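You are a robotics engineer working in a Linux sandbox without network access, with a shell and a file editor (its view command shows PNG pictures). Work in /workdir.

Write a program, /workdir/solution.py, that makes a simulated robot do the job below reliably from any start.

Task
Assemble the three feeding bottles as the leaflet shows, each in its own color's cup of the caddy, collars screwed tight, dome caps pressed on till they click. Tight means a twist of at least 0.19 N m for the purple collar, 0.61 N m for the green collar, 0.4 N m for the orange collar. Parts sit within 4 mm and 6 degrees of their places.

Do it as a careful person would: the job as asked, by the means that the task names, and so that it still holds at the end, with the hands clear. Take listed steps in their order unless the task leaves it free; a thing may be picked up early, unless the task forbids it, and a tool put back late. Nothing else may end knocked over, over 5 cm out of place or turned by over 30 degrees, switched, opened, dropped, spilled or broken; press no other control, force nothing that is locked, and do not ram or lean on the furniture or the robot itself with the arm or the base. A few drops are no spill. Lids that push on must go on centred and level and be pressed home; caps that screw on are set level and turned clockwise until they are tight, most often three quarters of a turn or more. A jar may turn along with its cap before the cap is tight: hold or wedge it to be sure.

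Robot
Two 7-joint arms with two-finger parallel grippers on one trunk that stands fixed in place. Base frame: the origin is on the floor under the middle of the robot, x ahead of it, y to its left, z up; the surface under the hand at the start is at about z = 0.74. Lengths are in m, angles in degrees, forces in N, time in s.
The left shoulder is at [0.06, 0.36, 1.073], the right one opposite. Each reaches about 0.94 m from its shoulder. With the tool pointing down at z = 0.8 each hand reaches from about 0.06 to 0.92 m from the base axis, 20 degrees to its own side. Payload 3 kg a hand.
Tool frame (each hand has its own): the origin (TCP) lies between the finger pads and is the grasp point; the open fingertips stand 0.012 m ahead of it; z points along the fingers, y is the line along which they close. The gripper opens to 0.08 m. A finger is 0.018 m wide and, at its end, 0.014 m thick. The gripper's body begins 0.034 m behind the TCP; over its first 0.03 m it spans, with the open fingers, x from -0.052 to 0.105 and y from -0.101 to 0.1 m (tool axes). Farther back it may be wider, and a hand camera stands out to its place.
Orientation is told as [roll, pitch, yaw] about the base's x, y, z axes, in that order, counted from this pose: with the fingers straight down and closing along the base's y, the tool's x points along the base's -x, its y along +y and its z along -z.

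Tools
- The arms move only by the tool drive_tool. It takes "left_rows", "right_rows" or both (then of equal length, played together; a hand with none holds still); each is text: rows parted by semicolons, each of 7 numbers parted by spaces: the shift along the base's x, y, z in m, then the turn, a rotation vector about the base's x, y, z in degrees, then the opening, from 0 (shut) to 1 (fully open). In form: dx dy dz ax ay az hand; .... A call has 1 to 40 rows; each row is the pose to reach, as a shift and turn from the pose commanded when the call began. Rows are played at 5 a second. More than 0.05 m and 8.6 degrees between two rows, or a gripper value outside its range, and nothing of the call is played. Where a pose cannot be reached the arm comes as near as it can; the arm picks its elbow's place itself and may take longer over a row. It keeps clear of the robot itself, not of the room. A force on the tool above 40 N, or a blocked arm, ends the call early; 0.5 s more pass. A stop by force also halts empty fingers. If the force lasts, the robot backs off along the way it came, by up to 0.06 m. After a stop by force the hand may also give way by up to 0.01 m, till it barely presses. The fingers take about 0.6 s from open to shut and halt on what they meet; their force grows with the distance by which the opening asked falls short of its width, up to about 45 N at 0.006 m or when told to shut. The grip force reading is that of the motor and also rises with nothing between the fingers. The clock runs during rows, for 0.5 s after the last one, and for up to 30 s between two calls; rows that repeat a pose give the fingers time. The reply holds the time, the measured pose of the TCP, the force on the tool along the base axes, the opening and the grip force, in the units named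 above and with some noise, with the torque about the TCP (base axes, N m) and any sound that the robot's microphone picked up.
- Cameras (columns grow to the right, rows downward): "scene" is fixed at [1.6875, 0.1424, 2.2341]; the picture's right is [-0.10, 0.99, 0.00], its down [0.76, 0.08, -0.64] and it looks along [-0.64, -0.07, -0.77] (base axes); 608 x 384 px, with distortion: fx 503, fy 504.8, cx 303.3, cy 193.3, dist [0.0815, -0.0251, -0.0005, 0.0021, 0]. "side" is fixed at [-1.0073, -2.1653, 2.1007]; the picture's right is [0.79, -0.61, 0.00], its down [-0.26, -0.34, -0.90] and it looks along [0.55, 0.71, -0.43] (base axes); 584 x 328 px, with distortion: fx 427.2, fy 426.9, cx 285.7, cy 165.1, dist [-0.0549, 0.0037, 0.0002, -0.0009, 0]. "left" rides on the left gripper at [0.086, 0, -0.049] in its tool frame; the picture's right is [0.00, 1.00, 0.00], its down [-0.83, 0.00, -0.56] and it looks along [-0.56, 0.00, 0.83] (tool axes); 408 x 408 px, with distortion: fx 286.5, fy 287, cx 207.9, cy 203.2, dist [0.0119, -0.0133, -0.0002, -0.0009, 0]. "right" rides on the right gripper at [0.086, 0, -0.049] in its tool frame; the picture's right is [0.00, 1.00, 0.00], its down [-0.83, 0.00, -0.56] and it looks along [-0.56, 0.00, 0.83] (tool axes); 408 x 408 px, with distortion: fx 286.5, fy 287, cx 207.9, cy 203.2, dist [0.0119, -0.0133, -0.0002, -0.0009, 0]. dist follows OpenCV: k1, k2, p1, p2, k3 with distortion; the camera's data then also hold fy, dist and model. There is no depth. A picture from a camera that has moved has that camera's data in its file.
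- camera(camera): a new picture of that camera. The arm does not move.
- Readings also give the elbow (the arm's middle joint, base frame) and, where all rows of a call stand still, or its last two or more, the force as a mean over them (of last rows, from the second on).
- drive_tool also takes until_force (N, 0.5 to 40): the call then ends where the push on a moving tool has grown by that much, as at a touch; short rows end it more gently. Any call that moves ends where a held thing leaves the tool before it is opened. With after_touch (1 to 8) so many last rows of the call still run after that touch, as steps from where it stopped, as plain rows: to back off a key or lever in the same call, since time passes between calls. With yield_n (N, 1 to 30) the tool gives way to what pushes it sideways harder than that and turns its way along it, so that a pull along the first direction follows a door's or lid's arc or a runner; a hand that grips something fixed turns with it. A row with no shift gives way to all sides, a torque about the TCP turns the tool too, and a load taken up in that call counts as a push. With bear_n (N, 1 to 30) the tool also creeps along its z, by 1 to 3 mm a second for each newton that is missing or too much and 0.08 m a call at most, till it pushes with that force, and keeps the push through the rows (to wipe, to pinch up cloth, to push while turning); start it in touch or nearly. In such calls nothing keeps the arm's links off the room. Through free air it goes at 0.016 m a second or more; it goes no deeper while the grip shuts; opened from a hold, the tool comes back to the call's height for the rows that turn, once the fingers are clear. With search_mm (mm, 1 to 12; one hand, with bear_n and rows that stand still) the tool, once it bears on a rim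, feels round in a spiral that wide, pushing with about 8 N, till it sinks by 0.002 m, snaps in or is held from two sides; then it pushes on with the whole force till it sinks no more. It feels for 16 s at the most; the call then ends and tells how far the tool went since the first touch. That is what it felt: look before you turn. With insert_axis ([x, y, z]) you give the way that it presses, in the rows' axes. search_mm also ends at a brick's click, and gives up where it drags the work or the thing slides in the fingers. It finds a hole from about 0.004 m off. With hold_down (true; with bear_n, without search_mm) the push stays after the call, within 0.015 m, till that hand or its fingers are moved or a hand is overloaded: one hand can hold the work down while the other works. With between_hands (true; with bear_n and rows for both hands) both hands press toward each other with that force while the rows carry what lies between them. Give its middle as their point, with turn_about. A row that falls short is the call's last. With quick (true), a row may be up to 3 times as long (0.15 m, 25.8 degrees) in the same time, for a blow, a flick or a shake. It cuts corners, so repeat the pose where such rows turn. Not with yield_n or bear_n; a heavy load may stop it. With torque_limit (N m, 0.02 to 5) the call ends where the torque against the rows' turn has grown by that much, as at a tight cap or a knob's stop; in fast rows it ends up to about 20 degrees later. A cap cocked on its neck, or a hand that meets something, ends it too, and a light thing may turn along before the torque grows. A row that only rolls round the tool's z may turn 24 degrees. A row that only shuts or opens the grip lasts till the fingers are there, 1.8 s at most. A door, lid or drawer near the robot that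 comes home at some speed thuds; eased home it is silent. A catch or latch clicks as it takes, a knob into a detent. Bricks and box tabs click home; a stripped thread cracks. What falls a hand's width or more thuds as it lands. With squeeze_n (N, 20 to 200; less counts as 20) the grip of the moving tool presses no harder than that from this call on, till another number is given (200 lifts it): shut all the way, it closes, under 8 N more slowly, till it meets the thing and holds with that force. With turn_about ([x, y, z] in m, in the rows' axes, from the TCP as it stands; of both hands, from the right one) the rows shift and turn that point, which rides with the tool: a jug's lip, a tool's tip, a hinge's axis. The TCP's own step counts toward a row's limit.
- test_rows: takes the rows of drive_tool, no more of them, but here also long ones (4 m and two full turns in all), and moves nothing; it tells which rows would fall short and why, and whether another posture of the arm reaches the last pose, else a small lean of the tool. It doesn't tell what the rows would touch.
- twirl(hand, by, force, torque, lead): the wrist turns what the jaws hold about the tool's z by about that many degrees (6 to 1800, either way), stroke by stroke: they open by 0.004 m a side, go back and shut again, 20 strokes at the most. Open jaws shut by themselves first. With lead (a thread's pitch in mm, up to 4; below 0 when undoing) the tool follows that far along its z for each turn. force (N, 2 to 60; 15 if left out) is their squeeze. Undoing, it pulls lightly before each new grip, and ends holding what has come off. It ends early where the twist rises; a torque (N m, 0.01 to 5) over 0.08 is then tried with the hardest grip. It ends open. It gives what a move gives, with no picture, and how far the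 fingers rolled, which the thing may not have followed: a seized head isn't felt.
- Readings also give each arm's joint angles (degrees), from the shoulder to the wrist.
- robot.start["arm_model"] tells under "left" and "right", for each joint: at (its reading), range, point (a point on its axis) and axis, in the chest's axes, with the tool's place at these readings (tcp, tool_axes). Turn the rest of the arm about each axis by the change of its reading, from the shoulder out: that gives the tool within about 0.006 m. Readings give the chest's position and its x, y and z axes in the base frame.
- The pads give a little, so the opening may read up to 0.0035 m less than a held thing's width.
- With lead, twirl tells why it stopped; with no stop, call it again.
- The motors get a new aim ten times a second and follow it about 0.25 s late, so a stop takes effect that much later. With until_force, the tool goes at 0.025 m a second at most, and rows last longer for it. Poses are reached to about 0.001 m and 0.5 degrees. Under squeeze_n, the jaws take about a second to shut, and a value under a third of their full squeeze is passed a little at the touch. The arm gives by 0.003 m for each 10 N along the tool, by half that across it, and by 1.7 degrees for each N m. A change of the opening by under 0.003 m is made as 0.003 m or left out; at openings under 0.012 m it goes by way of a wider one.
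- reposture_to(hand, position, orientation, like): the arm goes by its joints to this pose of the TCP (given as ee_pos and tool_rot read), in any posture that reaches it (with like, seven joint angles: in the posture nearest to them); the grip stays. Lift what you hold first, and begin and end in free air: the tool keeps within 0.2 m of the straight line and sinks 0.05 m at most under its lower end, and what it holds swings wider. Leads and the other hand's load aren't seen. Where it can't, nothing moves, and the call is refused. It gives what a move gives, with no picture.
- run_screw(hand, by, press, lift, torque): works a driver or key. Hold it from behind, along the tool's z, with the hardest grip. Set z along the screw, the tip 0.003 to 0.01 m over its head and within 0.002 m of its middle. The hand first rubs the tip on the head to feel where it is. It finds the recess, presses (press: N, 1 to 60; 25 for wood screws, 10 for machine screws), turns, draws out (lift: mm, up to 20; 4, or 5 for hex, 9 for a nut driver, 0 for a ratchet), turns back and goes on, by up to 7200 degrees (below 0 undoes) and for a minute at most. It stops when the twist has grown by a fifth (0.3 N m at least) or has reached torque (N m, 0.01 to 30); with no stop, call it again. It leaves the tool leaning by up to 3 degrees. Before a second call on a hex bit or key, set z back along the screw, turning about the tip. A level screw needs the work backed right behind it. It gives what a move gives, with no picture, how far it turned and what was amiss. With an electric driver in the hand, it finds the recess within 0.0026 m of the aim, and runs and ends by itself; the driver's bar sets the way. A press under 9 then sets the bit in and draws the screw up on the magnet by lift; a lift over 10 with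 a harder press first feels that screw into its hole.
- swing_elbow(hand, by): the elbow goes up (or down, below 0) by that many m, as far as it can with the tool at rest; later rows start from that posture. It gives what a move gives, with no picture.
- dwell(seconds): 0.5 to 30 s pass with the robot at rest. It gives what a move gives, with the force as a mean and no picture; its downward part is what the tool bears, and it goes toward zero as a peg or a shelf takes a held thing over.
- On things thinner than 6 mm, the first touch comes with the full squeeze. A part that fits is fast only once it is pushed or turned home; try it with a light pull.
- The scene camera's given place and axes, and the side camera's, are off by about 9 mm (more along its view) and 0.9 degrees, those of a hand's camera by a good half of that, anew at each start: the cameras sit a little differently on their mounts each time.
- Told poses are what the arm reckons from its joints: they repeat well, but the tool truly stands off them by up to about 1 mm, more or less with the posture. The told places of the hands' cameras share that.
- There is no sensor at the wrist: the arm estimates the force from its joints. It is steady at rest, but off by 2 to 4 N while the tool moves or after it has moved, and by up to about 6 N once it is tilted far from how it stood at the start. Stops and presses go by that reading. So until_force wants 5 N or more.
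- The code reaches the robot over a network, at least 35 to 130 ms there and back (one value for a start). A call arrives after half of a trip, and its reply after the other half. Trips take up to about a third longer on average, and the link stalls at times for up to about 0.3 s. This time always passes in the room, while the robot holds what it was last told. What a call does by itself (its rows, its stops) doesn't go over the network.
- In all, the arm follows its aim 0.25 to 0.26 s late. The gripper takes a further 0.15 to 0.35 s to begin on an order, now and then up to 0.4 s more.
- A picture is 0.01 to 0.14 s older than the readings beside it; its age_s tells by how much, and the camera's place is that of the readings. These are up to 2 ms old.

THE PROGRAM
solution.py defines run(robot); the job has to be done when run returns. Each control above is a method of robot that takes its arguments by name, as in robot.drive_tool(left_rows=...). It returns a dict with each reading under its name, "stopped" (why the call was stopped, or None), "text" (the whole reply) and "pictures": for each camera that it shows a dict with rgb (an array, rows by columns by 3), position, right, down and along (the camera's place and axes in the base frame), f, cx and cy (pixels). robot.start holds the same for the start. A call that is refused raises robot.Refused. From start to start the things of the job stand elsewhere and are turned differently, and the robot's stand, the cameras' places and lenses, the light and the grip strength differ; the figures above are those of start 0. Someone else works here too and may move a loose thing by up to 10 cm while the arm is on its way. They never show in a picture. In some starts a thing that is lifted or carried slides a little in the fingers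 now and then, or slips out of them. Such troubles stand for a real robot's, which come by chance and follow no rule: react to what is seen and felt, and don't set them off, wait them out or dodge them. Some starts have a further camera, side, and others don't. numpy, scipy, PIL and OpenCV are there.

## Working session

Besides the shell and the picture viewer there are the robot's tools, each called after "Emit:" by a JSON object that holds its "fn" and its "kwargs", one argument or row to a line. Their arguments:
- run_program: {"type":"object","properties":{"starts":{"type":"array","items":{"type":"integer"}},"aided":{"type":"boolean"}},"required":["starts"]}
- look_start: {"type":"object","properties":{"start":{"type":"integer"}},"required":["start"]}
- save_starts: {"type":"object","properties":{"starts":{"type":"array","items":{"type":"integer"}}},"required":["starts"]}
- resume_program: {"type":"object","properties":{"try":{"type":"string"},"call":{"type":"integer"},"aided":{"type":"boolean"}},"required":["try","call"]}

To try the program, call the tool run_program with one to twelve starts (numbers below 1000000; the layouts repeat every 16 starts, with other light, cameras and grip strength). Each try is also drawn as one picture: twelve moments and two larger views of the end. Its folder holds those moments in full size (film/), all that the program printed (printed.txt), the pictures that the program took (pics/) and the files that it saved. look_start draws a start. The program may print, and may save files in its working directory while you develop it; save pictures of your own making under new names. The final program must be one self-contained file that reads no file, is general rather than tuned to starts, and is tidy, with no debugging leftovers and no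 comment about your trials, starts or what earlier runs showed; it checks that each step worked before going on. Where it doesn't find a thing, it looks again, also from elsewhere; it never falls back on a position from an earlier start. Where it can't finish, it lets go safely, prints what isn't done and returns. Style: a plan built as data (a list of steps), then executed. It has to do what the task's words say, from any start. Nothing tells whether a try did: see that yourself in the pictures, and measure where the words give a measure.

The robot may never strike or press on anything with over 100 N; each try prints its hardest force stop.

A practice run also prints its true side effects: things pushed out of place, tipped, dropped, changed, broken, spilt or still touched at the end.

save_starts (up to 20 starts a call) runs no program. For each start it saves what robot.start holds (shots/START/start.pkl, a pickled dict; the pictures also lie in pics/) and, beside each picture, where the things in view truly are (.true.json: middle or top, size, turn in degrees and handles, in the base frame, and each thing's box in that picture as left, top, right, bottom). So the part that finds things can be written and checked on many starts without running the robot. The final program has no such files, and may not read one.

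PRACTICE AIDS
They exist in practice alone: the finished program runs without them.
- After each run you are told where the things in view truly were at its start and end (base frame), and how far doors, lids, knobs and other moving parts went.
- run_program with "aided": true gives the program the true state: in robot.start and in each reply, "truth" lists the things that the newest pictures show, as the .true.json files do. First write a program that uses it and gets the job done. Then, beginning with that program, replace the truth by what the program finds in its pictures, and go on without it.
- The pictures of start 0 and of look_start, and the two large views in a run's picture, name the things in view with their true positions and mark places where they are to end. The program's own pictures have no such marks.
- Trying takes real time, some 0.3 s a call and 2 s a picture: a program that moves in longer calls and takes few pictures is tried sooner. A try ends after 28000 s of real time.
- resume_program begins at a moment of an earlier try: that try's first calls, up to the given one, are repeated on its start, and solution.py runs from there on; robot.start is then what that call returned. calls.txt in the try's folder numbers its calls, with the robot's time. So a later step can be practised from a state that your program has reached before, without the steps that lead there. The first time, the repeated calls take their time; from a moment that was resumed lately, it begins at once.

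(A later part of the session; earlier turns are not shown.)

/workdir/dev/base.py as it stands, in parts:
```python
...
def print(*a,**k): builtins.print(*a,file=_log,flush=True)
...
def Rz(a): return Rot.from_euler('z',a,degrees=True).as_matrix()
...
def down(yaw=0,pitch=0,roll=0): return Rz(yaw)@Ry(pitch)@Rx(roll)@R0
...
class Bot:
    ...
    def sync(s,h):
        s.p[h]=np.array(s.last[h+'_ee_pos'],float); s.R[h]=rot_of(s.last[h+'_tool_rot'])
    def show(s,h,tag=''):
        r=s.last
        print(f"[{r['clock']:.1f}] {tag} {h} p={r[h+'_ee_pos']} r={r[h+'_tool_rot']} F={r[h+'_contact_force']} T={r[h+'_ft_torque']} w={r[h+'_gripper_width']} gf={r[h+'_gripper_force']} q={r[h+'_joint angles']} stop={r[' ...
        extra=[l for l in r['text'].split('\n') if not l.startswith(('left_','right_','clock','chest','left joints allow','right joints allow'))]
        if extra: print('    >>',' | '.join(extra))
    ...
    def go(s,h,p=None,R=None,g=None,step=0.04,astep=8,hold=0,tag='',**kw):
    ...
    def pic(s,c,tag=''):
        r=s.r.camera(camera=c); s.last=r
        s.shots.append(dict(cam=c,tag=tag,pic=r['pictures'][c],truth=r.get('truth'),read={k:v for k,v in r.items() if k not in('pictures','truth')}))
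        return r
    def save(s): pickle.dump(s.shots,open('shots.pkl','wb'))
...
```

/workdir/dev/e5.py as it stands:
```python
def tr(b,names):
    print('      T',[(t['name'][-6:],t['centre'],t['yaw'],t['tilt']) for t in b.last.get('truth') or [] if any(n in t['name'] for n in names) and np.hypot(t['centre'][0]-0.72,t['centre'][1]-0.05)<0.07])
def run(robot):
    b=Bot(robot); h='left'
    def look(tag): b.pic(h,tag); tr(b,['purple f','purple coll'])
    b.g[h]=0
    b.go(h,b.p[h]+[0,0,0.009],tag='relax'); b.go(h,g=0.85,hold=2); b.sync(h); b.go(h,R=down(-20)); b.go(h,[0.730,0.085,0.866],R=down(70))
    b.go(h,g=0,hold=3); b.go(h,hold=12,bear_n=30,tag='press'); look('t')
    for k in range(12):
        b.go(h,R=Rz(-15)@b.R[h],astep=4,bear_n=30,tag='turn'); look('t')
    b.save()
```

```bash
cd /workdir; cat runs/011_start1/log.txt | sed 's/q=\[.*\] //' | cut -c1-150
```

```text
[97.4] relax left p=[0.7287, 0.0852, 0.8657] r=[-0.1, -0.3, -109.8] F=[1.7, 0.8, -0.7] T=[-0.05, -0.02, -0.08] w=0.0525 gf=33.6 stop=None
[98.8]  left p=[0.7287, 0.0852, 0.8657] r=[-0.1, -0.3, -109.8] F=[1.4, 0.6, -0.8] T=[-0.05, 0.01, -0.07] w=0.0685 gf=0.1 stop=None
[101.7]  left p=[0.7291, 0.0852, 0.8653] r=[-0.1, 0.0, -20.0] F=[0.6, 1.0, -1.6] T=[-0.05, 0.06, -0.15] w=0.0685 gf=0.0 stop=None
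[104.7]  left p=[0.7298, 0.0851, 0.8657] r=[0.2, 0.5, 70.2] F=[0.4, 0.9, -0.4] T=[-0.01, -0.11, -0.09] w=0.0685 gf=0.0 stop=None
[106.4]  left p=[0.7305, 0.0849, 0.8665] r=[0.0, 0.2, 70.1] F=[0.4, 0.8, 1.7] T=[-0.05, -0.07, -0.03] w=0.0521 gf=34.5 stop=None
[109.6] press left p=[0.7316, 0.0847, 0.8663] r=[0.1, 0.4, 70.2] F=[-9.1, 5.5, 30.5] T=[0.04, 0.49, 0.05] w=0.0521 gf=33.7 stop=None
      T [('bottle', [0.731, 0.086, 0.802], -96.0, 1), ('collar', [0.732, 0.085, 0.858], -8.0, 1)]
[111.0] turn left p=[0.7314, 0.0848, 0.8661] r=[0.0, 0.2, 55.1] F=[-8.0, 7.6, 31.6] T=[-0.02, 0.47, 0.06] w=0.0521 gf=33.9 stop=None
      T [('bottle', [0.731, 0.086, 0.802], -96.0, 1), ('collar', [0.732, 0.085, 0.858], -23.0, 1)]
[112.4] turn left p=[0.7313, 0.0851, 0.8659] r=[0.0, 0.3, 40.3] F=[-7.5, 5.1, 27.7] T=[-0.1, 0.45, 0.03] w=0.0521 gf=34.4 stop=None
      T [('bottle', [0.731, 0.086, 0.802], -96.0, 1), ('collar', [0.732, 0.085, 0.858], -38.0, 1)]
[113.8] turn left p=[0.7315, 0.085, 0.8658] r=[0.1, -0.2, 25.2] F=[-8.1, 6.5, 30.3] T=[0.1, 0.34, 0.08] w=0.0521 gf=33.4 stop=None
      T [('bottle', [0.731, 0.086, 0.803], -96.0, 1), ('collar', [0.732, 0.085, 0.858], -53.0, 1)]
[115.2] turn left p=[0.7318, 0.0849, 0.8655] r=[0.1, -0.2, 10.2] F=[-8.7, 4.8, 30.2] T=[0.2, 0.2, -0.03] w=0.0521 gf=34.4 stop=None
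      T [('bottle', [0.731, 0.085, 0.803], -96.0, 1), ('collar', [0.733, 0.085, 0.858], -68.0, 1)]
[116.6] turn left p=[0.7318, 0.0848, 0.8654] r=[0.0, -0.3, -4.6] F=[-7.9, 4.1, 31.7] T=[0.23, -0.05, 0.04] w=0.0521 gf=34.0 stop=None
      T [('bottle', [0.731, 0.085, 0.803], -96.0, 1), ('collar', [0.732, 0.084, 0.858], -83.0, 1)]
[118.0] turn left p=[0.7326, 0.0844, 0.8656] r=[-0.1, -0.6, -19.8] F=[-6.1, 4.5, 27.9] T=[-0.01, 0.09, -0.01] w=0.0521 gf=33.9 stop=None
      T [('bottle', [0.732, 0.085, 0.803], -96.0, 2), ('collar', [0.733, 0.084, 0.858], -98.0, 2)]
[119.5] turn left p=[0.7326, 0.0834, 0.8653] r=[0.0, -0.5, -34.8] F=[-5.8, 1.4, 29.9] T=[0.03, 0.07, 0.03] w=0.0521 gf=33.8 stop=None
      T [('bottle', [0.732, 0.084, 0.803], -96.0, 2), ('collar', [0.733, 0.083, 0.858], -113.0, 2)]
[121.1] turn left p=[0.7325, 0.0831, 0.8651] r=[-0.3, -0.6, -49.8] F=[-6.2, 4.9, 30.3] T=[-0.45, 0.15, -0.09] w=0.0521 gf=34.3 stop=None
      T [('bottle', [0.731, 0.084, 0.803], -96.0, 2), ('collar', [0.733, 0.082, 0.857], -128.0, 2)]
[122.5] turn left p=[0.7319, 0.0827, 0.8651] r=[-0.3, -0.6, -64.6] F=[-4.7, 2.1, 30.8] T=[-0.21, 0.6, -0.07] w=0.0521 gf=33.5 stop=None
      T [('bottle', [0.731, 0.084, 0.803], -96.0, 2), ('collar', [0.732, 0.082, 0.857], -143.0, 2)]
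[123.9] turn left p=[0.7313, 0.0835, 0.8649] r=[-0.4, -0.5, -79.9] F=[-7.9, 3.3, 30.3] T=[-0.4, 0.72, 0.03] w=0.0521 gf=34.1 stop=None
      T [('bottle', [0.731, 0.084, 0.803], -97.0, 2), ('collar', [0.731, 0.083, 0.857], -158.0, 2)]
[125.3] turn left p=[0.7314, 0.0839, 0.8643] r=[-0.1, -0.4, -94.7] F=[-7.6, 3.9, 29.8] T=[-0.29, 0.59, 0.04] w=0.0523 gf=33.9 stop=None
      T [('bottle', [0.731, 0.085, 0.803], -97.0, 2), ('collar', [0.731, 0.083, 0.857], -172.0, 2)]
[126.7] turn left p=[0.7318, 0.0853, 0.8636] r=[-0.2, -0.2, -109.8] F=[-6.5, 6.5, 28.0] T=[-0.03, 0.62, -0.06] w=0.0521 gf=33.8 stop=None
      T [('bottle', [0.731, 0.085, 0.803], -97.0, 1), ('collar', [0.731, 0.084, 0.856], 173.0, 1)]
```

```bash
cd /workdir; tail -1 runs/011_start1/calls.txt; sed -i 's/b.p\[h\]+\[0,0,0.009\]/b.p[h]+[0,0,0.021]/; s/\[0.730,0.085,0.866\]/[0.729,0.085,0.866]/; s/b.go(h,g=0.85,hold=2); b.sync(h); b.go(h,R=down(-20)); /b.go(h,g=0.85,hold=2); b.sync(h); b.go(h,R=down(-20)); b.sync(h); /' dev/e5.py; cat dev/base.py dev/e5.py > solution.py
```

```text
113 126.7 s camera
```

Emit:
{"fn": "resume_program", "kwargs": {
  "try": "011_start1",
  "call": 113,
  "aided": true
}}

```text
start 1: the program ran to its end; ended at 157 s after 31 calls; force stops 1, the hardest at 40 N; side effects: fb purple collar is still touched; picture: runs/012_start1/film.png
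truly, at the start (base frame, m): bottle caddy middle [0.713, 0.005, 0.758], turned -101.0 degrees; purple feeding bottle middle [0.601, 0.236, 0.793], turned -83.0 degrees; bottle nipple middle [0.44, -0.191, 0.762], turned -79.0 degrees; green feeding bottle middle [0.677, -0.269, 0.793], turned -176.0 degrees; bottle nipple middle [0.556, -0.012, 0.762], turned 144.0 degrees; orange feeding bottle middle [0.737, 0.198, 0.793], turned -93.0 degrees; bottle nipple middle [0.629, -0.177, 0.762], turned 44.0 degrees; purple collar middle [0.53, -0.211, 0.752], turned -79.0 degrees; purple dome cap middle [0.442, 0.124, 0.76], turned 144.0 degrees; green collar middle [0.498, 0.229, 0.752], turned -3.0 degrees; green dome cap middle [0.726, -0.179, 0.76], turned -27.0 degrees; orange collar middle [0.764, -0.329, 0.752], turned -59.0 degrees; orange dome cap middle [0.6, 0.088, 0.76], turned -15.0 degrees; leaflet middle [0.902, 0.075, 0.873], turned -88.0 degrees
truly, at the end (base frame, m): bottle caddy middle [0.714, 0.003, 0.758], turned -101.0 degrees; purple feeding bottle middle [0.732, 0.085, 0.803], turned 174.0 degrees; bottle nipple middle [0.44, -0.191, 0.762], turned -79.0 degrees; green feeding bottle middle [0.677, -0.269, 0.793], turned -176.0 degrees; bottle nipple middle [0.731, 0.081, 0.872], turned 37.0 degrees; orange feeding bottle middle [0.737, 0.198, 0.793], turned -93.0 degrees; bottle nipple middle [0.629, -0.177, 0.762], turned 44.0 degrees; purple collar middle [0.731, 0.083, 0.856], turned -5.0 degrees; green collar middle [0.498, 0.229, 0.752], turned -3.0 degrees; green dome cap middle [0.726, -0.179, 0.76], turned -27.0 degrees; orange collar middle [0.764, -0.329, 0.752], turned -59.0 degrees; orange dome cap middle [0.6, 0.088, 0.76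], turned -15.0 degrees; leaflet middle [0.902, 0.075, 0.873], turned -88.0 degrees
```

```bash
cd /workdir; cat runs/012_start1/log.txt | sed 's/q=\[.*\] //' | cut -c1-150
```

```text
[127.5] relax left p=[0.73, 0.0851, 0.8679] r=[-0.1, 0.0, -109.9] F=[-0.3, 0.2, -1.2] T=[0.03, -0.07, -0.08] w=0.0521 gf=33.8 stop=None
[128.8]  left p=[0.73, 0.0846, 0.8682] r=[-0.2, 0.3, -109.9] F=[0.0, 0.6, -1.2] T=[-0.04, -0.06, -0.06] w=0.068 gf=0.0 stop=None
[131.8]  left p=[0.7302, 0.0855, 0.8683] r=[0.3, -0.1, -19.9] F=[0.5, 2.2, -0.1] T=[-0.25, 0.01, -0.24] w=0.068 gf=0.1 stop=None
[134.8]  left p=[0.7295, 0.0841, 0.8647] r=[-0.3, 0.1, 70.1] F=[-0.1, 0.6, -0.8] T=[-0.01, -0.11, -0.17] w=0.068 gf=0.0 stop=None
[136.5]  left p=[0.7293, 0.084, 0.865] r=[-0.2, 0.1, 70.1] F=[-1.3, 0.2, -1.5] T=[0.06, -0.26, -0.13] w=0.0519 gf=33.6 stop=None
[139.7] press left p=[0.7304, 0.0834, 0.8647] r=[0.0, 0.1, 70.2] F=[-9.6, 3.9, 30.0] T=[0.28, 0.26, -0.1] w=0.0517 gf=33.9 stop=None
      T [('bottle', [0.731, 0.086, 0.802], -97.0, 0), ('collar', [0.731, 0.086, 0.856], 173.0, 0)]
[141.1] turn left p=[0.7299, 0.0838, 0.8646] r=[0.1, 0.0, 55.2] F=[-7.4, 6.0, 31.4] T=[0.11, 0.87, -0.06] w=0.0517 gf=33.3 stop=None
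      T [('bottle', [0.731, 0.086, 0.802], -97.0, 0), ('collar', [0.731, 0.086, 0.856], 158.0, 0)]
[142.6] turn left p=[0.7302, 0.0843, 0.8644] r=[0.3, -0.2, 39.8] F=[-9.7, 5.6, 30.4] T=[0.36, 0.43, 0.02] w=0.0517 gf=33.9 stop=None
      T [('bottle', [0.731, 0.086, 0.802], -97.0, 1), ('collar', [0.732, 0.086, 0.856], 143.0, 1)]
[144.2] turn left p=[0.7305, 0.0844, 0.8647] r=[0.5, -0.1, 26.3] F=[0.3, 1.3, 1.6] T=[-0.08, 0.03, 0.08] w=0.0517 gf=33.6 stop=stopped in row 4 (left 
    >> stops so far: 1, the hardest at 40 N | stopped in row 4 (left hand): the force on the tool passed its limit at 40 N (the readings are from afte
      T [('bottle', [0.732, 0.086, 0.803], -97.0, 1), ('collar', [0.733, 0.086, 0.856], 129.0, 1)]
[145.6] turn left p=[0.731, 0.0852, 0.8646] r=[0.8, -0.2, 11.8] F=[-12.4, 6.8, 28.3] T=[0.15, 0.22, 0.06] w=0.0517 gf=33.9 stop=None
    >> stops so far: 1, the hardest at 40 N
      T [('bottle', [0.732, 0.086, 0.803], -97.0, 1), ('collar', [0.734, 0.085, 0.856], 115.0, 1)]
[147.0] turn left p=[0.7313, 0.0854, 0.8645] r=[0.7, -0.4, -3.5] F=[-8.9, 6.9, 30.2] T=[0.31, 0.31, -0.06] w=0.0517 gf=34.3 stop=None
    >> stops so far: 1, the hardest at 40 N
      T [('bottle', [0.733, 0.085, 0.803], -97.0, 2), ('collar', [0.734, 0.085, 0.856], 99.0, 2)]
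[148.4] turn left p=[0.7324, 0.0852, 0.8644] r=[0.9, -0.9, -18.1] F=[-9.5, 3.8, 31.4] T=[0.27, -0.2, 0.04] w=0.0519 gf=33.5 stop=None
    >> stops so far: 1, the hardest at 40 N
      T [('bottle', [0.733, 0.085, 0.803], -98.0, 3), ('collar', [0.735, 0.084, 0.856], 85.0, 3)]
[149.8] turn left p=[0.7334, 0.0852, 0.8646] r=[1.1, -0.9, -33.1] F=[-3.8, 5.6, 29.3] T=[0.33, -0.01, 0.23] w=0.0519 gf=34.0 stop=None
    >> stops so far: 1, the hardest at 40 N
      T [('bottle', [0.734, 0.086, 0.804], -113.0, 3), ('collar', [0.736, 0.084, 0.856], 70.0, 3)]
[151.2] turn left p=[0.7329, 0.085, 0.8647] r=[1.0, -0.7, -48.0] F=[-4.3, 5.1, 28.5] T=[-0.12, 0.13, 0.15] w=0.0519 gf=33.7 stop=None
    >> stops so far: 1, the hardest at 40 N
      T [('bottle', [0.733, 0.085, 0.804], -127.0, 4), ('collar', [0.735, 0.083, 0.856], 55.0, 4)]
[152.7] turn left p=[0.7332, 0.0843, 0.8649] r=[0.9, -1.0, -62.9] F=[-3.5, 5.0, 29.1] T=[-0.25, 0.23, 0.37] w=0.0519 gf=33.4 stop=None
    >> stops so far: 1, the hardest at 40 N
      T [('bottle', [0.733, 0.084, 0.804], -141.0, 3), ('collar', [0.734, 0.081, 0.856], 40.0, 3)]
[154.1] turn left p=[0.7327, 0.0842, 0.865] r=[0.7, -0.7, -78.0] F=[-5.0, 3.1, 30.3] T=[-0.26, 0.07, 0.21] w=0.0519 gf=33.7 stop=None
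    >> stops so far: 1, the hardest at 40 N
      T [('bottle', [0.732, 0.085, 0.804], -156.0, 4), ('collar', [0.733, 0.081, 0.856], 25.0, 4)]
[155.5] turn left p=[0.7322, 0.0839, 0.8651] r=[0.5, -0.9, -92.9] F=[-5.2, 3.4, 27.7] T=[-0.43, 0.6, 0.29] w=0.0519 gf=34.3 stop=None
    >> stops so far: 1, the hardest at 40 N
      T [('bottle', [0.732, 0.084, 0.804], -171.0, 3), ('collar', [0.732, 0.081, 0.856], 10.0, 3)]
[156.9] turn left p=[0.7325, 0.0856, 0.8646] r=[0.3, -0.6, -108.1] F=[-5.3, 6.6, 29.7] T=[-0.16, 0.62, 0.16] w=0.0517 gf=33.4 stop=None
    >> stops so far: 1, the hardest at 40 N
      T [('bottle', [0.732, 0.085, 0.803], 174.0, 2), ('collar', [0.731, 0.083, 0.856], -5.0, 2)]
```

```bash
cd /workdir; tail -1 runs/012_start1/calls.txt; cat > dev/e6.py <<'E'
def tr(b,names):
    print('      T',[(t['name'][-6:],t['centre'],t['yaw'],t['tilt']) for t in b.last.get('truth') or [] if any(n in t['name'] for n in names)])
def run(robot):
    b=Bot(robot); h='left'
    def look(tag,c='left'): b.pic(c,tag); tr(b,['purple f','purple coll'])
    b.g[h]=0
    b.go(h,b.p[h]+[0,0,0.019],tag='relax'); b.go(h,g=0.85,hold=2); b.sync(h); b.go(h,R=down(0)); b.sync(h); look('free')
    c=[t for t in b.last['truth'] if t['name']=='purple collar'][0]['centre']
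    b.go(h,[c[0],c[1],0.865],down(0)); b.go(h,g=0,hold=3,squeeze_n=200); b.go(h,[c[0],c[1],1.02],step=0.02); look('lifted')
    S=np.array([0.52,0.05,1.02]); b.go(h,S)
    Rh=down(75,-90); H=S-[0,0,0.116-0.04]; ax=Rh[:,2]
    b.go('right',H-0.15*ax+[0,0,0.05],down(75,-45),g=1); b.go('right',H-0.10*ax,Rh); look('pre','right')
    b.go('right',H-0.001*ax,step=0.02); b.go('right',g=0,hold=3,squeeze_n=200,tag='hold'); look('held','right'); b.pic('scene'); b.pic('side')
    b.go(h,R=Rz(25)@b.R[h],astep=2,tag='loosen'); b.show('right'); look('l')
    for k in range(30):
        b.go(h,R=Rz(-2)@b.R[h],hold=1,tag='turn'); print('      right T',b.last['right_ft_torque'],b.last['right_tool_rot']); 
        if k%3==2: look('t')
    b.save()
E
cat dev/base.py dev/e6.py > solution.py
```

```text
144 156.9 s camera
```

Emit:
{"fn": "resume_program", "kwargs": {
  "try": "012_start1",
  "call": 144,
  "aided": true
}}

```text
start 1: the program ran to its end; ended at 212 s after 59 calls; force stops 1, the hardest at 40 N; side effects: fb purple bottle is still touched; fb purple collar is still touched; picture: runs/013_start1/film.png
truly, at the start (base frame, m): bottle caddy middle [0.713, 0.005, 0.758], turned -101.0 degrees; purple feeding bottle middle [0.601, 0.236, 0.793], turned -83.0 degrees; bottle nipple middle [0.44, -0.191, 0.762], turned -79.0 degrees; green feeding bottle middle [0.677, -0.269, 0.793], turned -176.0 degrees; bottle nipple middle [0.556, -0.012, 0.762], turned 144.0 degrees; orange feeding bottle middle [0.737, 0.198, 0.793], turned -93.0 degrees; bottle nipple middle [0.629, -0.177, 0.762], turned 44.0 degrees; purple collar middle [0.53, -0.211, 0.752], turned -79.0 degrees; purple dome cap middle [0.442, 0.124, 0.76], turned 144.0 degrees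; green collar middle [0.498, 0.229, 0.752], turned -3.0 degrees; green dome cap middle [0.726, -0.179, 0.76], turned -27.0 degrees; orange collar middle [0.764, -0.329, 0.752], turned -59.0 degrees; orange dome cap middle [0.6, 0.088, 0.76], turned -15.0 degrees; leaflet middle [0.902, 0.075, 0.873], turned -88.0 degrees
truly, at the end (base frame, m): bottle caddy middle [0.714, 0.003, 0.758], turned -101.0 degrees; purple feeding bottle middle [0.516, 0.05, 0.958], turned 168.0 degrees; bottle nipple middle [0.44, -0.191, 0.762], turned -79.0 degrees; green feeding bottle middle [0.677, -0.269, 0.793], turned -176.0 degrees; bottle nipple middle [0.513, 0.051, 1.027], turned 31.0 degrees; orange feeding bottle middle [0.737, 0.198, 0.793], turned -93.0 degrees; bottle nipple middle [0.629, -0.177, 0.762], turned 44.0 degrees; purple collar middle [0.514, 0.052, 1.011], turned -12.0 degrees; purple dome cap middle [0.442, 0.124, 0.76], turned 144.0 degrees; green collar middle [0.498, 0.229, 0.752], turned -3.0 degrees; green dome cap middle [0.726, -0.179, 0.76], turned -27.0 degrees; orange collar middle [0.764, -0.329, 0.752], turned -59.0 degrees; orange dome cap middle [0.6, 0.088, 0.76], turned -15.0 degrees; leaflet middle [0.902, 0.075, 0.873], turned -88.0 degrees
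```

```bash
cd /workdir; grep -v 'stops so far: 1, the hardest at 40 N$' runs/013_start1/log.txt | sed -E '/ turn /s/p=\[[^]]*\] //; / turn /s/w=.*//' | cut -c1-200
```

```text
[157.7] relax left p=[0.7301, 0.0847, 0.8654] r=[0.2, -0.1, -108.7] F=[2.3, 1.3, -0.6] T=[-0.04, 0.22, -0.12] w=0.0517 gf=33.6 q=[3.4, 47.8, 24.8, 82.1, -22.3, 54.8, -74.8] stop=None
[159.2]  left p=[0.73, 0.0848, 0.8659] r=[0.2, -0.1, -108.7] F=[2.3, 1.6, -1.4] T=[-0.06, 0.19, -0.14] w=0.0676 gf=0.0 q=[3.4, 47.8, 24.8, 82.1, -22.2, 54.8, -74.8] stop=None
[162.6]  left p=[0.7303, 0.0844, 0.8661] r=[0.3, -0.1, 0.4] F=[-1.3, 0.1, -0.7] T=[-0.1, -0.25, -0.13] w=0.0676 gf=0.1 q=[18.5, 44.9, 5.0, 82.4, -4.8, 52.9, 25.3] stop=None
      T [('bottle', [0.73, 0.086, 0.802], 175.0, 0), ('collar', [0.73, 0.086, 0.856], -4.0, 0)]
[163.4]  left p=[0.73, 0.0861, 0.8653] r=[-0.2, 0.0, -0.4] F=[0.4, 2.6, -1.8] T=[-0.37, -0.17, -0.16] w=0.0676 gf=0.1 q=[18.0, 44.7, 5.4, 82.8, -4.5, 52.5, 24.2] stop=None
[165.2]  left p=[0.7302, 0.0866, 0.8649] r=[-0.2, 0.0, -0.4] F=[-0.9, 1.3, -0.1] T=[-0.23, -0.25, -0.13] w=0.0529 gf=33.9 q=[18.0, 44.8, 5.4, 82.8, -4.5, 52.6, 24.2] stop=None
[167.3]  left p=[0.73, 0.0868, 1.0201] r=[-0.2, 0.0, -0.4] F=[0.9, 1.7, -1.6] T=[-0.26, -0.06, -0.2] w=0.0529 gf=34.4 q=[17.8, 34.7, 6.0, 76.3, -3.4, 69.2, 23.6] stop=None
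      T [('bottle', [0.729, 0.086, 0.958], 175.0, 0), ('collar', [0.729, 0.086, 1.011], -4.0, 0)]
[169.3]  left p=[0.5193, 0.0503, 1.0197] r=[-0.2, 0.0, -0.4] F=[-0.4, 0.8, 0.9] T=[-0.02, -0.17, -0.12] w=0.0529 gf=33.7 q=[23.2, 4.2, 10.9, 121.3, -0.8, 54.4, 34.2] stop=None
[172.6]  right p=[0.4816, -0.0959, 0.9938] r=[0.4, -45.1, 74.9] F=[-2.1, -1.6, -0.5] T=[-0.02, -0.29, -0.07] w=0.08 gf=0.0 q=[102.2, -30.9, -73.5, 152.1, 34.2, 8.3, -84.8] stop=None
[176.3]  right p=[0.4948, -0.0468, 0.9433] r=[111.5, -90.0, -36.6] F=[-2.0, -0.9, -1.1] T=[-0.11, -0.23, -0.06] w=0.08 gf=0.0 q=[64.8, 20.8, -45.2, 145.6, 129.1, 89.6, -155.8] stop=None
      T [('bottle', [0.519, 0.05, 0.957], 175.0, 0), ('collar', [0.519, 0.05, 1.01], -4.0, 0)]
[177.9]  right p=[0.5197, 0.0484, 0.9432] r=[103.9, -90.0, -29.0] F=[-1.2, -1.9, 0.0] T=[-0.16, -0.27, 0.06] w=0.08 gf=0.3 q=[68.3, 27.2, -38.5, 134.0, 139.8, 82.6, -151.8] stop=None
[179.9] hold right p=[0.5194, 0.0486, 0.943] r=[106.6, -90.0, -31.7] F=[-0.9, -1.1, 0.6] T=[-0.17, -0.32, 0.11] w=0.0542 gf=34.3 q=[68.4, 27.2, -38.5, 134.0, 139.8, 82.6, -151.9] stop=None
      T [('bottle', [0.52, 0.05, 0.957], 175.0, 0), ('collar', [0.519, 0.05, 1.01], -4.0, 0)]
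[183.2] loosen left p=[0.5217, 0.0516, 1.0194] r=[0.1, -0.3, 24.0] F=[6.3, 3.3, -3.0] T=[0.14, -0.03, -1.27] w=0.0517 gf=29.0 q=[23.9, 4.4, 10.1, 121.1, -1.3, 54.5, 58.6] stop=None
[183.2]  right p=[0.5183, 0.0469, 0.9432] r=[-108.3, -89.7, -174.6] F=[-7.0, -3.4, 1.5] T=[-0.02, -0.37, 1.12] w=0.0546 gf=33.8 q=[67.8, 27.7, -38.9, 133.7, 137.4, 84.2, -151.7] stop=None
      T [('bottle', [0.519, 0.05, 0.958], -173.0, 1), ('collar', [0.518, 0.05, 1.011], 9.0, 1)]
[184.2] turn left r=[0.0, -0.2, 23.2] F=[4.6, 4.1, -2.1] T=[0.01, -0.26, -0.52] 
      right T [-0.25, -0.36, 0.53] [-95.8, -89.7, 171.6]
[185.2] turn left r=[0.1, -0.1, 22.2] F=[6.6, 4.2, -1.6] T=[-0.09, -0.22, -0.02] 
      right T [0.08, -0.43, 0.21] [-107.7, -89.8, -177.4]
[186.1] turn left r=[0.2, -0.2, 21.2] F=[5.9, 1.8, -2.5] T=[0.2, -0.37, 0.43] 
      right T [-0.09, -0.4, -0.17] [-78.5, -89.8, 152.5]
      T [('bottle', [0.519, 0.051, 0.958], -176.0, 1), ('collar', [0.518, 0.05, 1.011], 6.0, 1)]
[187.1] turn left r=[-0.1, -0.3, 20.1] F=[8.4, 1.3, -3.6] T=[0.22, -0.04, 0.86] 
      right T [-0.29, -0.5, -0.81] [-76.4, -89.5, 149.7]
[188.1] turn left r=[0.1, 0.0, 18.7] F=[6.8, 0.9, -1.9] T=[0.08, -0.13, 1.23] 
      right T [-0.15, -0.44, -1.23] [-60.3, -89.5, 132.9]
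[189.0] turn left r=[0.2, 0.0, 16.9] F=[3.8, 0.2, -3.1] T=[0.04, -0.12, 1.47] 
      right T [-0.29, -0.66, -1.29] [-65.2, -89.4, 137.4]
      T [('bottle', [0.52, 0.051, 0.958], -179.0, 2), ('collar', [0.518, 0.05, 1.011], 3.0, 2)]
[190.1] turn left r=[0.1, 0.0, 14.9] F=[5.9, 0.3, -1.5] T=[-0.07, 0.17, 1.56] 
      right T [-0.38, -0.47, -1.44] [-65.4, -89.5, 137.7]
[191.0] turn left r=[0.2, -0.1, 13.2] F=[4.5, -0.3, -2.5] T=[-0.06, -0.01, 1.78] 
      right T [-0.55, -0.47, -1.79] [-50.0, -89.5, 121.8]
[191.9] turn left r=[0.0, -0.1, 11.6] F=[7.2, -0.1, -2.4] T=[0.08, 0.09, 1.8] 
      right T [-0.45, -0.58, -1.73] [-57.3, -89.3, 129.2]
      T [('bottle', [0.519, 0.051, 0.957], -179.0, 2), ('collar', [0.518, 0.05, 1.01], 2.0, 2)]
[193.0] turn left r=[0.3, 0.1, 9.2] F=[6.9, -0.7, -3.2] T=[-0.07, -0.1, 1.77] 
      right T [-0.14, -0.63, -1.41] [-72.5, -89.4, 144.4]
[193.9] turn left r=[0.2, -0.1, 5.3] F=[5.4, -1.9, -1.8] T=[0.07, -0.12, 0.69] 
      right T [-0.56, -0.72, -0.68] [-67.9, -89.3, 141.8]
[194.9] turn left r=[0.0, -0.1, 4.2] F=[5.2, -3.5, -2.5] T=[0.09, -0.2, 1.11] 
      right T [-0.46, -0.65, -1.05] [-66.5, -89.1, 139.6]
      T [('bottle', [0.518, 0.05, 0.958], 177.0, 2), ('collar', [0.516, 0.05, 1.011], -2.0, 2)]
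[195.9] turn left r=[0.0, -0.2, 2.7] F=[5.8, -2.4, -2.4] T=[-0.15, 0.04, 1.47] 
      right T [-0.32, -0.67, -1.3] [-66.5, -89.2, 139.1]
[196.8] turn left r=[-0.1, -0.1, 1.0] F=[7.6, -2.5, -2.5] T=[-0.2, 0.11, 1.53] 
      right T [-0.52, -0.56, -1.37] [-65.5, -89.2, 137.8]
[197.8] turn left r=[-0.1, 0.0, -0.7] F=[7.8, -2.3, -2.6] T=[-0.14, 0.01, 1.64] 
      right T [-0.68, -0.65, -1.5] [-66.1, -89.1, 138.3]
      T [('bottle', [0.518, 0.051, 0.958], 175.0, 2), ('collar', [0.516, 0.05, 1.011], -4.0, 2)]
[198.8] turn left r=[-0.2, -0.1, -2.6] F=[8.4, -3.2, -2.8] T=[-0.05, -0.11, 1.54] 
      right T [-0.55, -0.85, -1.6] [-69.6, -88.9, 142.0]
[199.7] turn left r=[-0.5, -0.4, -5.8] F=[6.5, -4.0, -2.7] T=[-0.27, -0.33, 1.03] 
      right T [-0.41, -0.74, -0.8] [-70.7, -89.1, 143.9]
[200.7] turn left r=[-0.6, -0.3, -7.9] F=[5.9, -6.0, -1.6] T=[-0.41, -0.39, 0.86] 
      right T [-0.16, -0.71, -0.96] [-85.0, -89.3, 158.3]
      T [('bottle', [0.516, 0.05, 0.958], 171.0, 2), ('collar', [0.514, 0.05, 1.011], -8.0, 2)]
[201.7] turn left r=[-0.7, -0.1, -9.6] F=[7.0, -5.6, -4.0] T=[-0.43, -0.13, 1.01] 
      right T [-0.36, -0.66, -1.37] [-79.9, -89.3, 153.0]
[202.7] turn left r=[-0.7, -0.1, -11.2] F=[5.5, -6.5, -2.6] T=[-0.58, -0.23, 1.33] 
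      right T [-0.29, -0.77, -1.32] [-82.7, -89.1, 155.3]
[203.6] turn left r=[-0.8, -0.2, -13.8] F=[6.6, -7.6, -1.2] T=[-0.43, -0.2, 0.99] 
      right T [-0.44, -0.83, -0.88] [-83.4, -89.0, 156.8]
      T [('bottle', [0.515, 0.05, 0.958], 169.0, 3), ('collar', [0.513, 0.051, 1.011], -10.0, 3)]
[204.6] turn left r=[-0.7, -0.2, -15.9] F=[9.3, -7.0, -3.3] T=[-0.57, -0.1, 0.97] 
      right T [-0.2, -0.86, -0.92] [-86.4, -88.9, 159.9]
[205.6] turn left r=[-0.7, 0.0, -18.2] F=[8.7, -6.2, -2.9] T=[-0.52, -0.02, 0.75] 
      right T [-0.58, -0.76, -0.59] [-74.9, -88.9, 148.7]
[206.5] turn left r=[-0.7, -0.2, -20.1] F=[7.7, -6.2, -3.2] T=[-0.41, -0.06, 0.83] 
      right T [-0.59, -0.73, -1.02] [-67.8, -89.0, 141.4]
      T [('bottle', [0.515, 0.05, 0.958], 169.0, 3), ('collar', [0.513, 0.052, 1.011], -10.0, 3)]
[207.5] turn left r=[-0.7, -0.3, -22.2] F=[7.3, -6.4, -3.0] T=[-0.36, -0.2, 0.65] 
      right T [-0.59, -0.71, -0.81] [-68.2, -89.1, 141.7]
[208.5] turn left r=[-0.8, 0.0, -23.9] F=[4.5, -8.8, -3.5] T=[-0.26, -0.28, 0.76] 
      right T [-0.53, -0.56, -0.81] [-63.7, -89.2, 137.2]
[209.4] turn left r=[-0.5, -0.3, -26.0] F=[6.6, -6.8, -3.2] T=[-0.44, 0.01, 0.94] 
      right T [-0.46, -0.55, -0.94] [-73.0, -89.2, 146.1]
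      T [('bottle', [0.516, 0.05, 0.958], 169.0, 3), ('collar', [0.514, 0.051, 1.011], -11.0, 3)]
[210.4] turn left r=[-0.7, -0.4, -27.7] F=[4.6, -7.1, -3.9] T=[-0.41, -0.08, 1.08] 
      right T [-0.46, -0.52, -1.23] [-58.1, -89.2, 131.0]
[211.4] turn left r=[-0.6, -0.4, -29.3] F=[4.6, -5.8, -1.7] T=[-0.37, -0.07, 1.33] 
      right T [-0.53, -0.52, -1.47] [-51.7, -89.2, 124.2]
[212.3] turn left r=[-0.6, -0.3, -30.8] F=[5.8, -7.5, -3.3] T=[-0.19, -0.18, 1.44] 
      right T [-0.44, -0.56, -1.61] [-54.7, -89.1, 127.0]
      T [('bottle', [0.516, 0.05, 0.958], 168.0, 3), ('collar', [0.514, 0.052, 1.011], -12.0, 3)]
```

```bash
cd /workdir; ls; ls dev runs v | head -100; cat dev/base.py; cat dev/e6.py
```

```text
dev
pics
runs
shots
solution.py
start0
v
dev:
base.py
e1.py
e2.py
e3.py
e4.py
e5.py
e6.py
mont.py
tile.py

runs:
002_start1
003_start1
004_start1
005_start1
006_start1
007_start1
008_start1
009_start1
010_start1
011_start1
012_start1
013_start1

v:
a.png
b.png
scene0.png
scene1.png
scene2.png
scene3.png
import numpy as np, cv2, pickle, math
from scipy.spatial.transform import Rotation as Rot, Slerp
import builtins
_log=open('log.txt','w')
def print(*a,**k): builtins.print(*a,file=_log,flush=True)
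R0=np.diag([-1.,1.,-1.])
def rot_of(rpy): return Rot.from_euler('xyz',rpy,degrees=True).as_matrix()@R0
def rpy_of(R): return Rot.from_matrix(R@R0.T).as_euler('xyz',degrees=True)
def Rz(a): return Rot.from_euler('z',a,degrees=True).as_matrix()
def Ry(a): return Rot.from_euler('y',a,degrees=True).as_matrix()
def Rx(a): return Rot.from_euler('x',a,degrees=True).as_matrix()
def down(yaw=0,pitch=0,roll=0): return Rz(yaw)@Ry(pitch)@Rx(roll)@R0
CAM=np.array([0.086,0,-0.049]); CAMDIR=np.array([-0.5618,0,0.8273])
class Bot:
    def __init__(s,robot):
        s.r=robot; s.last=robot.start; s.shots=[]
        s.p={h:np.array(robot.start[h+'_ee_pos'],float) for h in('left','right')}
        s.R={h:rot_of(robot.start[h+'_tool_rot']) for h in('left','right')}
        s.g={h:min(1.,robot.start[h+'_gripper_width']/0.08) for h in('left','right')}
    def sync(s,h):
        s.p[h]=np.array(s.last[h+'_ee_pos'],float); s.R[h]=rot_of(s.last[h+'_tool_rot'])
    def show(s,h,tag=''):
        r=s.last
        print(f"[{r['clock']:.1f}] {tag} {h} p={r[h+'_ee_pos']} r={r[h+'_tool_rot']} F={r[h+'_contact_force']} T={r[h+'_ft_torque']} w={r[h+'_gripper_width']} gf={r[h+'_gripper_force']} q={r[h+'_joint angles']} stop={r['stopped']}", flush=True)
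        extra=[l for l in r['text'].split('\n') if not l.startswith(('left_','right_','clock','chest','left joints allow','right joints allow'))]
        if extra: print('    >>',' | '.join(extra))
    def path(s,h,p,R,step,astep):
        p0,Ra=s.p[h],s.R[h]
        rv=Rot.from_matrix(R@Ra.T).as_rotvec(degrees=True)
        n=max(1,math.ceil(np.linalg.norm(p-p0)/step),math.ceil(np.linalg.norm(rv)/astep))
        return [(p0+(p-p0)*k/n,Rot.from_rotvec(rv*k/n,degrees=True).as_matrix()@Ra) for k in range(1,n+1)]
    def rows(s,h,poses,g):
        out=[]
        for p,R in poses:
            rv=Rot.from_matrix(R@s.R[h].T).as_rotvec(degrees=True); d=p-s.p[h]
            out.append(' '.join(f'{v:.5f}' for v in (*d,*rv,g)))
        return ';'.join(out)
    def go(s,h,p=None,R=None,g=None,step=0.04,astep=8,hold=0,tag='',**kw):
        p=s.p[h] if p is None else np.array(p,float); R=s.R[h] if R is None else R
        if g is not None: s.g[h]=g
        poses=s.path(h,p,R,step,astep); poses+= [poses[-1]]*hold
        while poses:
            part,poses=poses[:40],poses[40:]
            s.last=s.r.drive_tool(**{h+'_rows':s.rows(h,part,s.g[h])},**kw)
            if s.last['stopped'] or 'out of reach' in s.last['text'] or 'bear_n' in kw or 'yield_n' in kw:
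                s.sync(h); break
            s.p[h],s.R[h]=part[-1]
        s.show(h,tag)
        return s.last
    def pic(s,c,tag=''):
        r=s.r.camera(camera=c); s.last=r
        s.shots.append(dict(cam=c,tag=tag,pic=r['pictures'][c],truth=r.get('truth'),read={k:v for k,v in r.items() if k not in('pictures','truth')}))
        return r
    def save(s): pickle.dump(s.shots,open('shots.pkl','wb'))
    def view(s,h,target,dist,yaw=0,pitch=0):
        R=down(yaw,pitch); cam=np.array(target)-R@CAMDIR*dist
        return cam-R@CAM,R
def tr(b,names):
    print('      T',[(t['name'][-6:],t['centre'],t['yaw'],t['tilt']) for t in b.last.get('truth') or [] if any(n in t['name'] for n in names)])
def run(robot):
    b=Bot(robot); h='left'
    def look(tag,c='left'): b.pic(c,tag); tr(b,['purple f','purple coll'])
    b.g[h]=0
    b.go(h,b.p[h]+[0,0,0.019],tag='relax'); b.go(h,g=0.85,hold=2); b.sync(h); b.go(h,R=down(0)); b.sync(h); look('free')
    c=[t for t in b.last['truth'] if t['name']=='purple collar'][0]['centre']
    b.go(h,[c[0],c[1],0.865],down(0)); b.go(h,g=0,hold=3,squeeze_n=200); b.go(h,[c[0],c[1],1.02],step=0.02); look('lifted')
    S=np.array([0.52,0.05,1.02]); b.go(h,S)
    Rh=down(75,-90); H=S-[0,0,0.116-0.04]; ax=Rh[:,2]
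    b.go('right',H-0.15*ax+[0,0,0.05],down(75,-45),g=1); b.go('right',H-0.10*ax,Rh); look('pre','right')
    b.go('right',H-0.001*ax,step=0.02); b.go('right',g=0,hold=3,squeeze_n=200,tag='hold'); look('held','right'); b.pic('scene'); b.pic('side')
    b.go(h,R=Rz(25)@b.R[h],astep=2,tag='loosen'); b.show('right'); look('l')
    for k in range(30):
        b.go(h,R=Rz(-2)@b.R[h],hold=1,tag='turn'); print('      right T',b.last['right_ft_torque'],b.last['right_tool_rot']); 
        if k%3==2: look('t')
    b.save()
```

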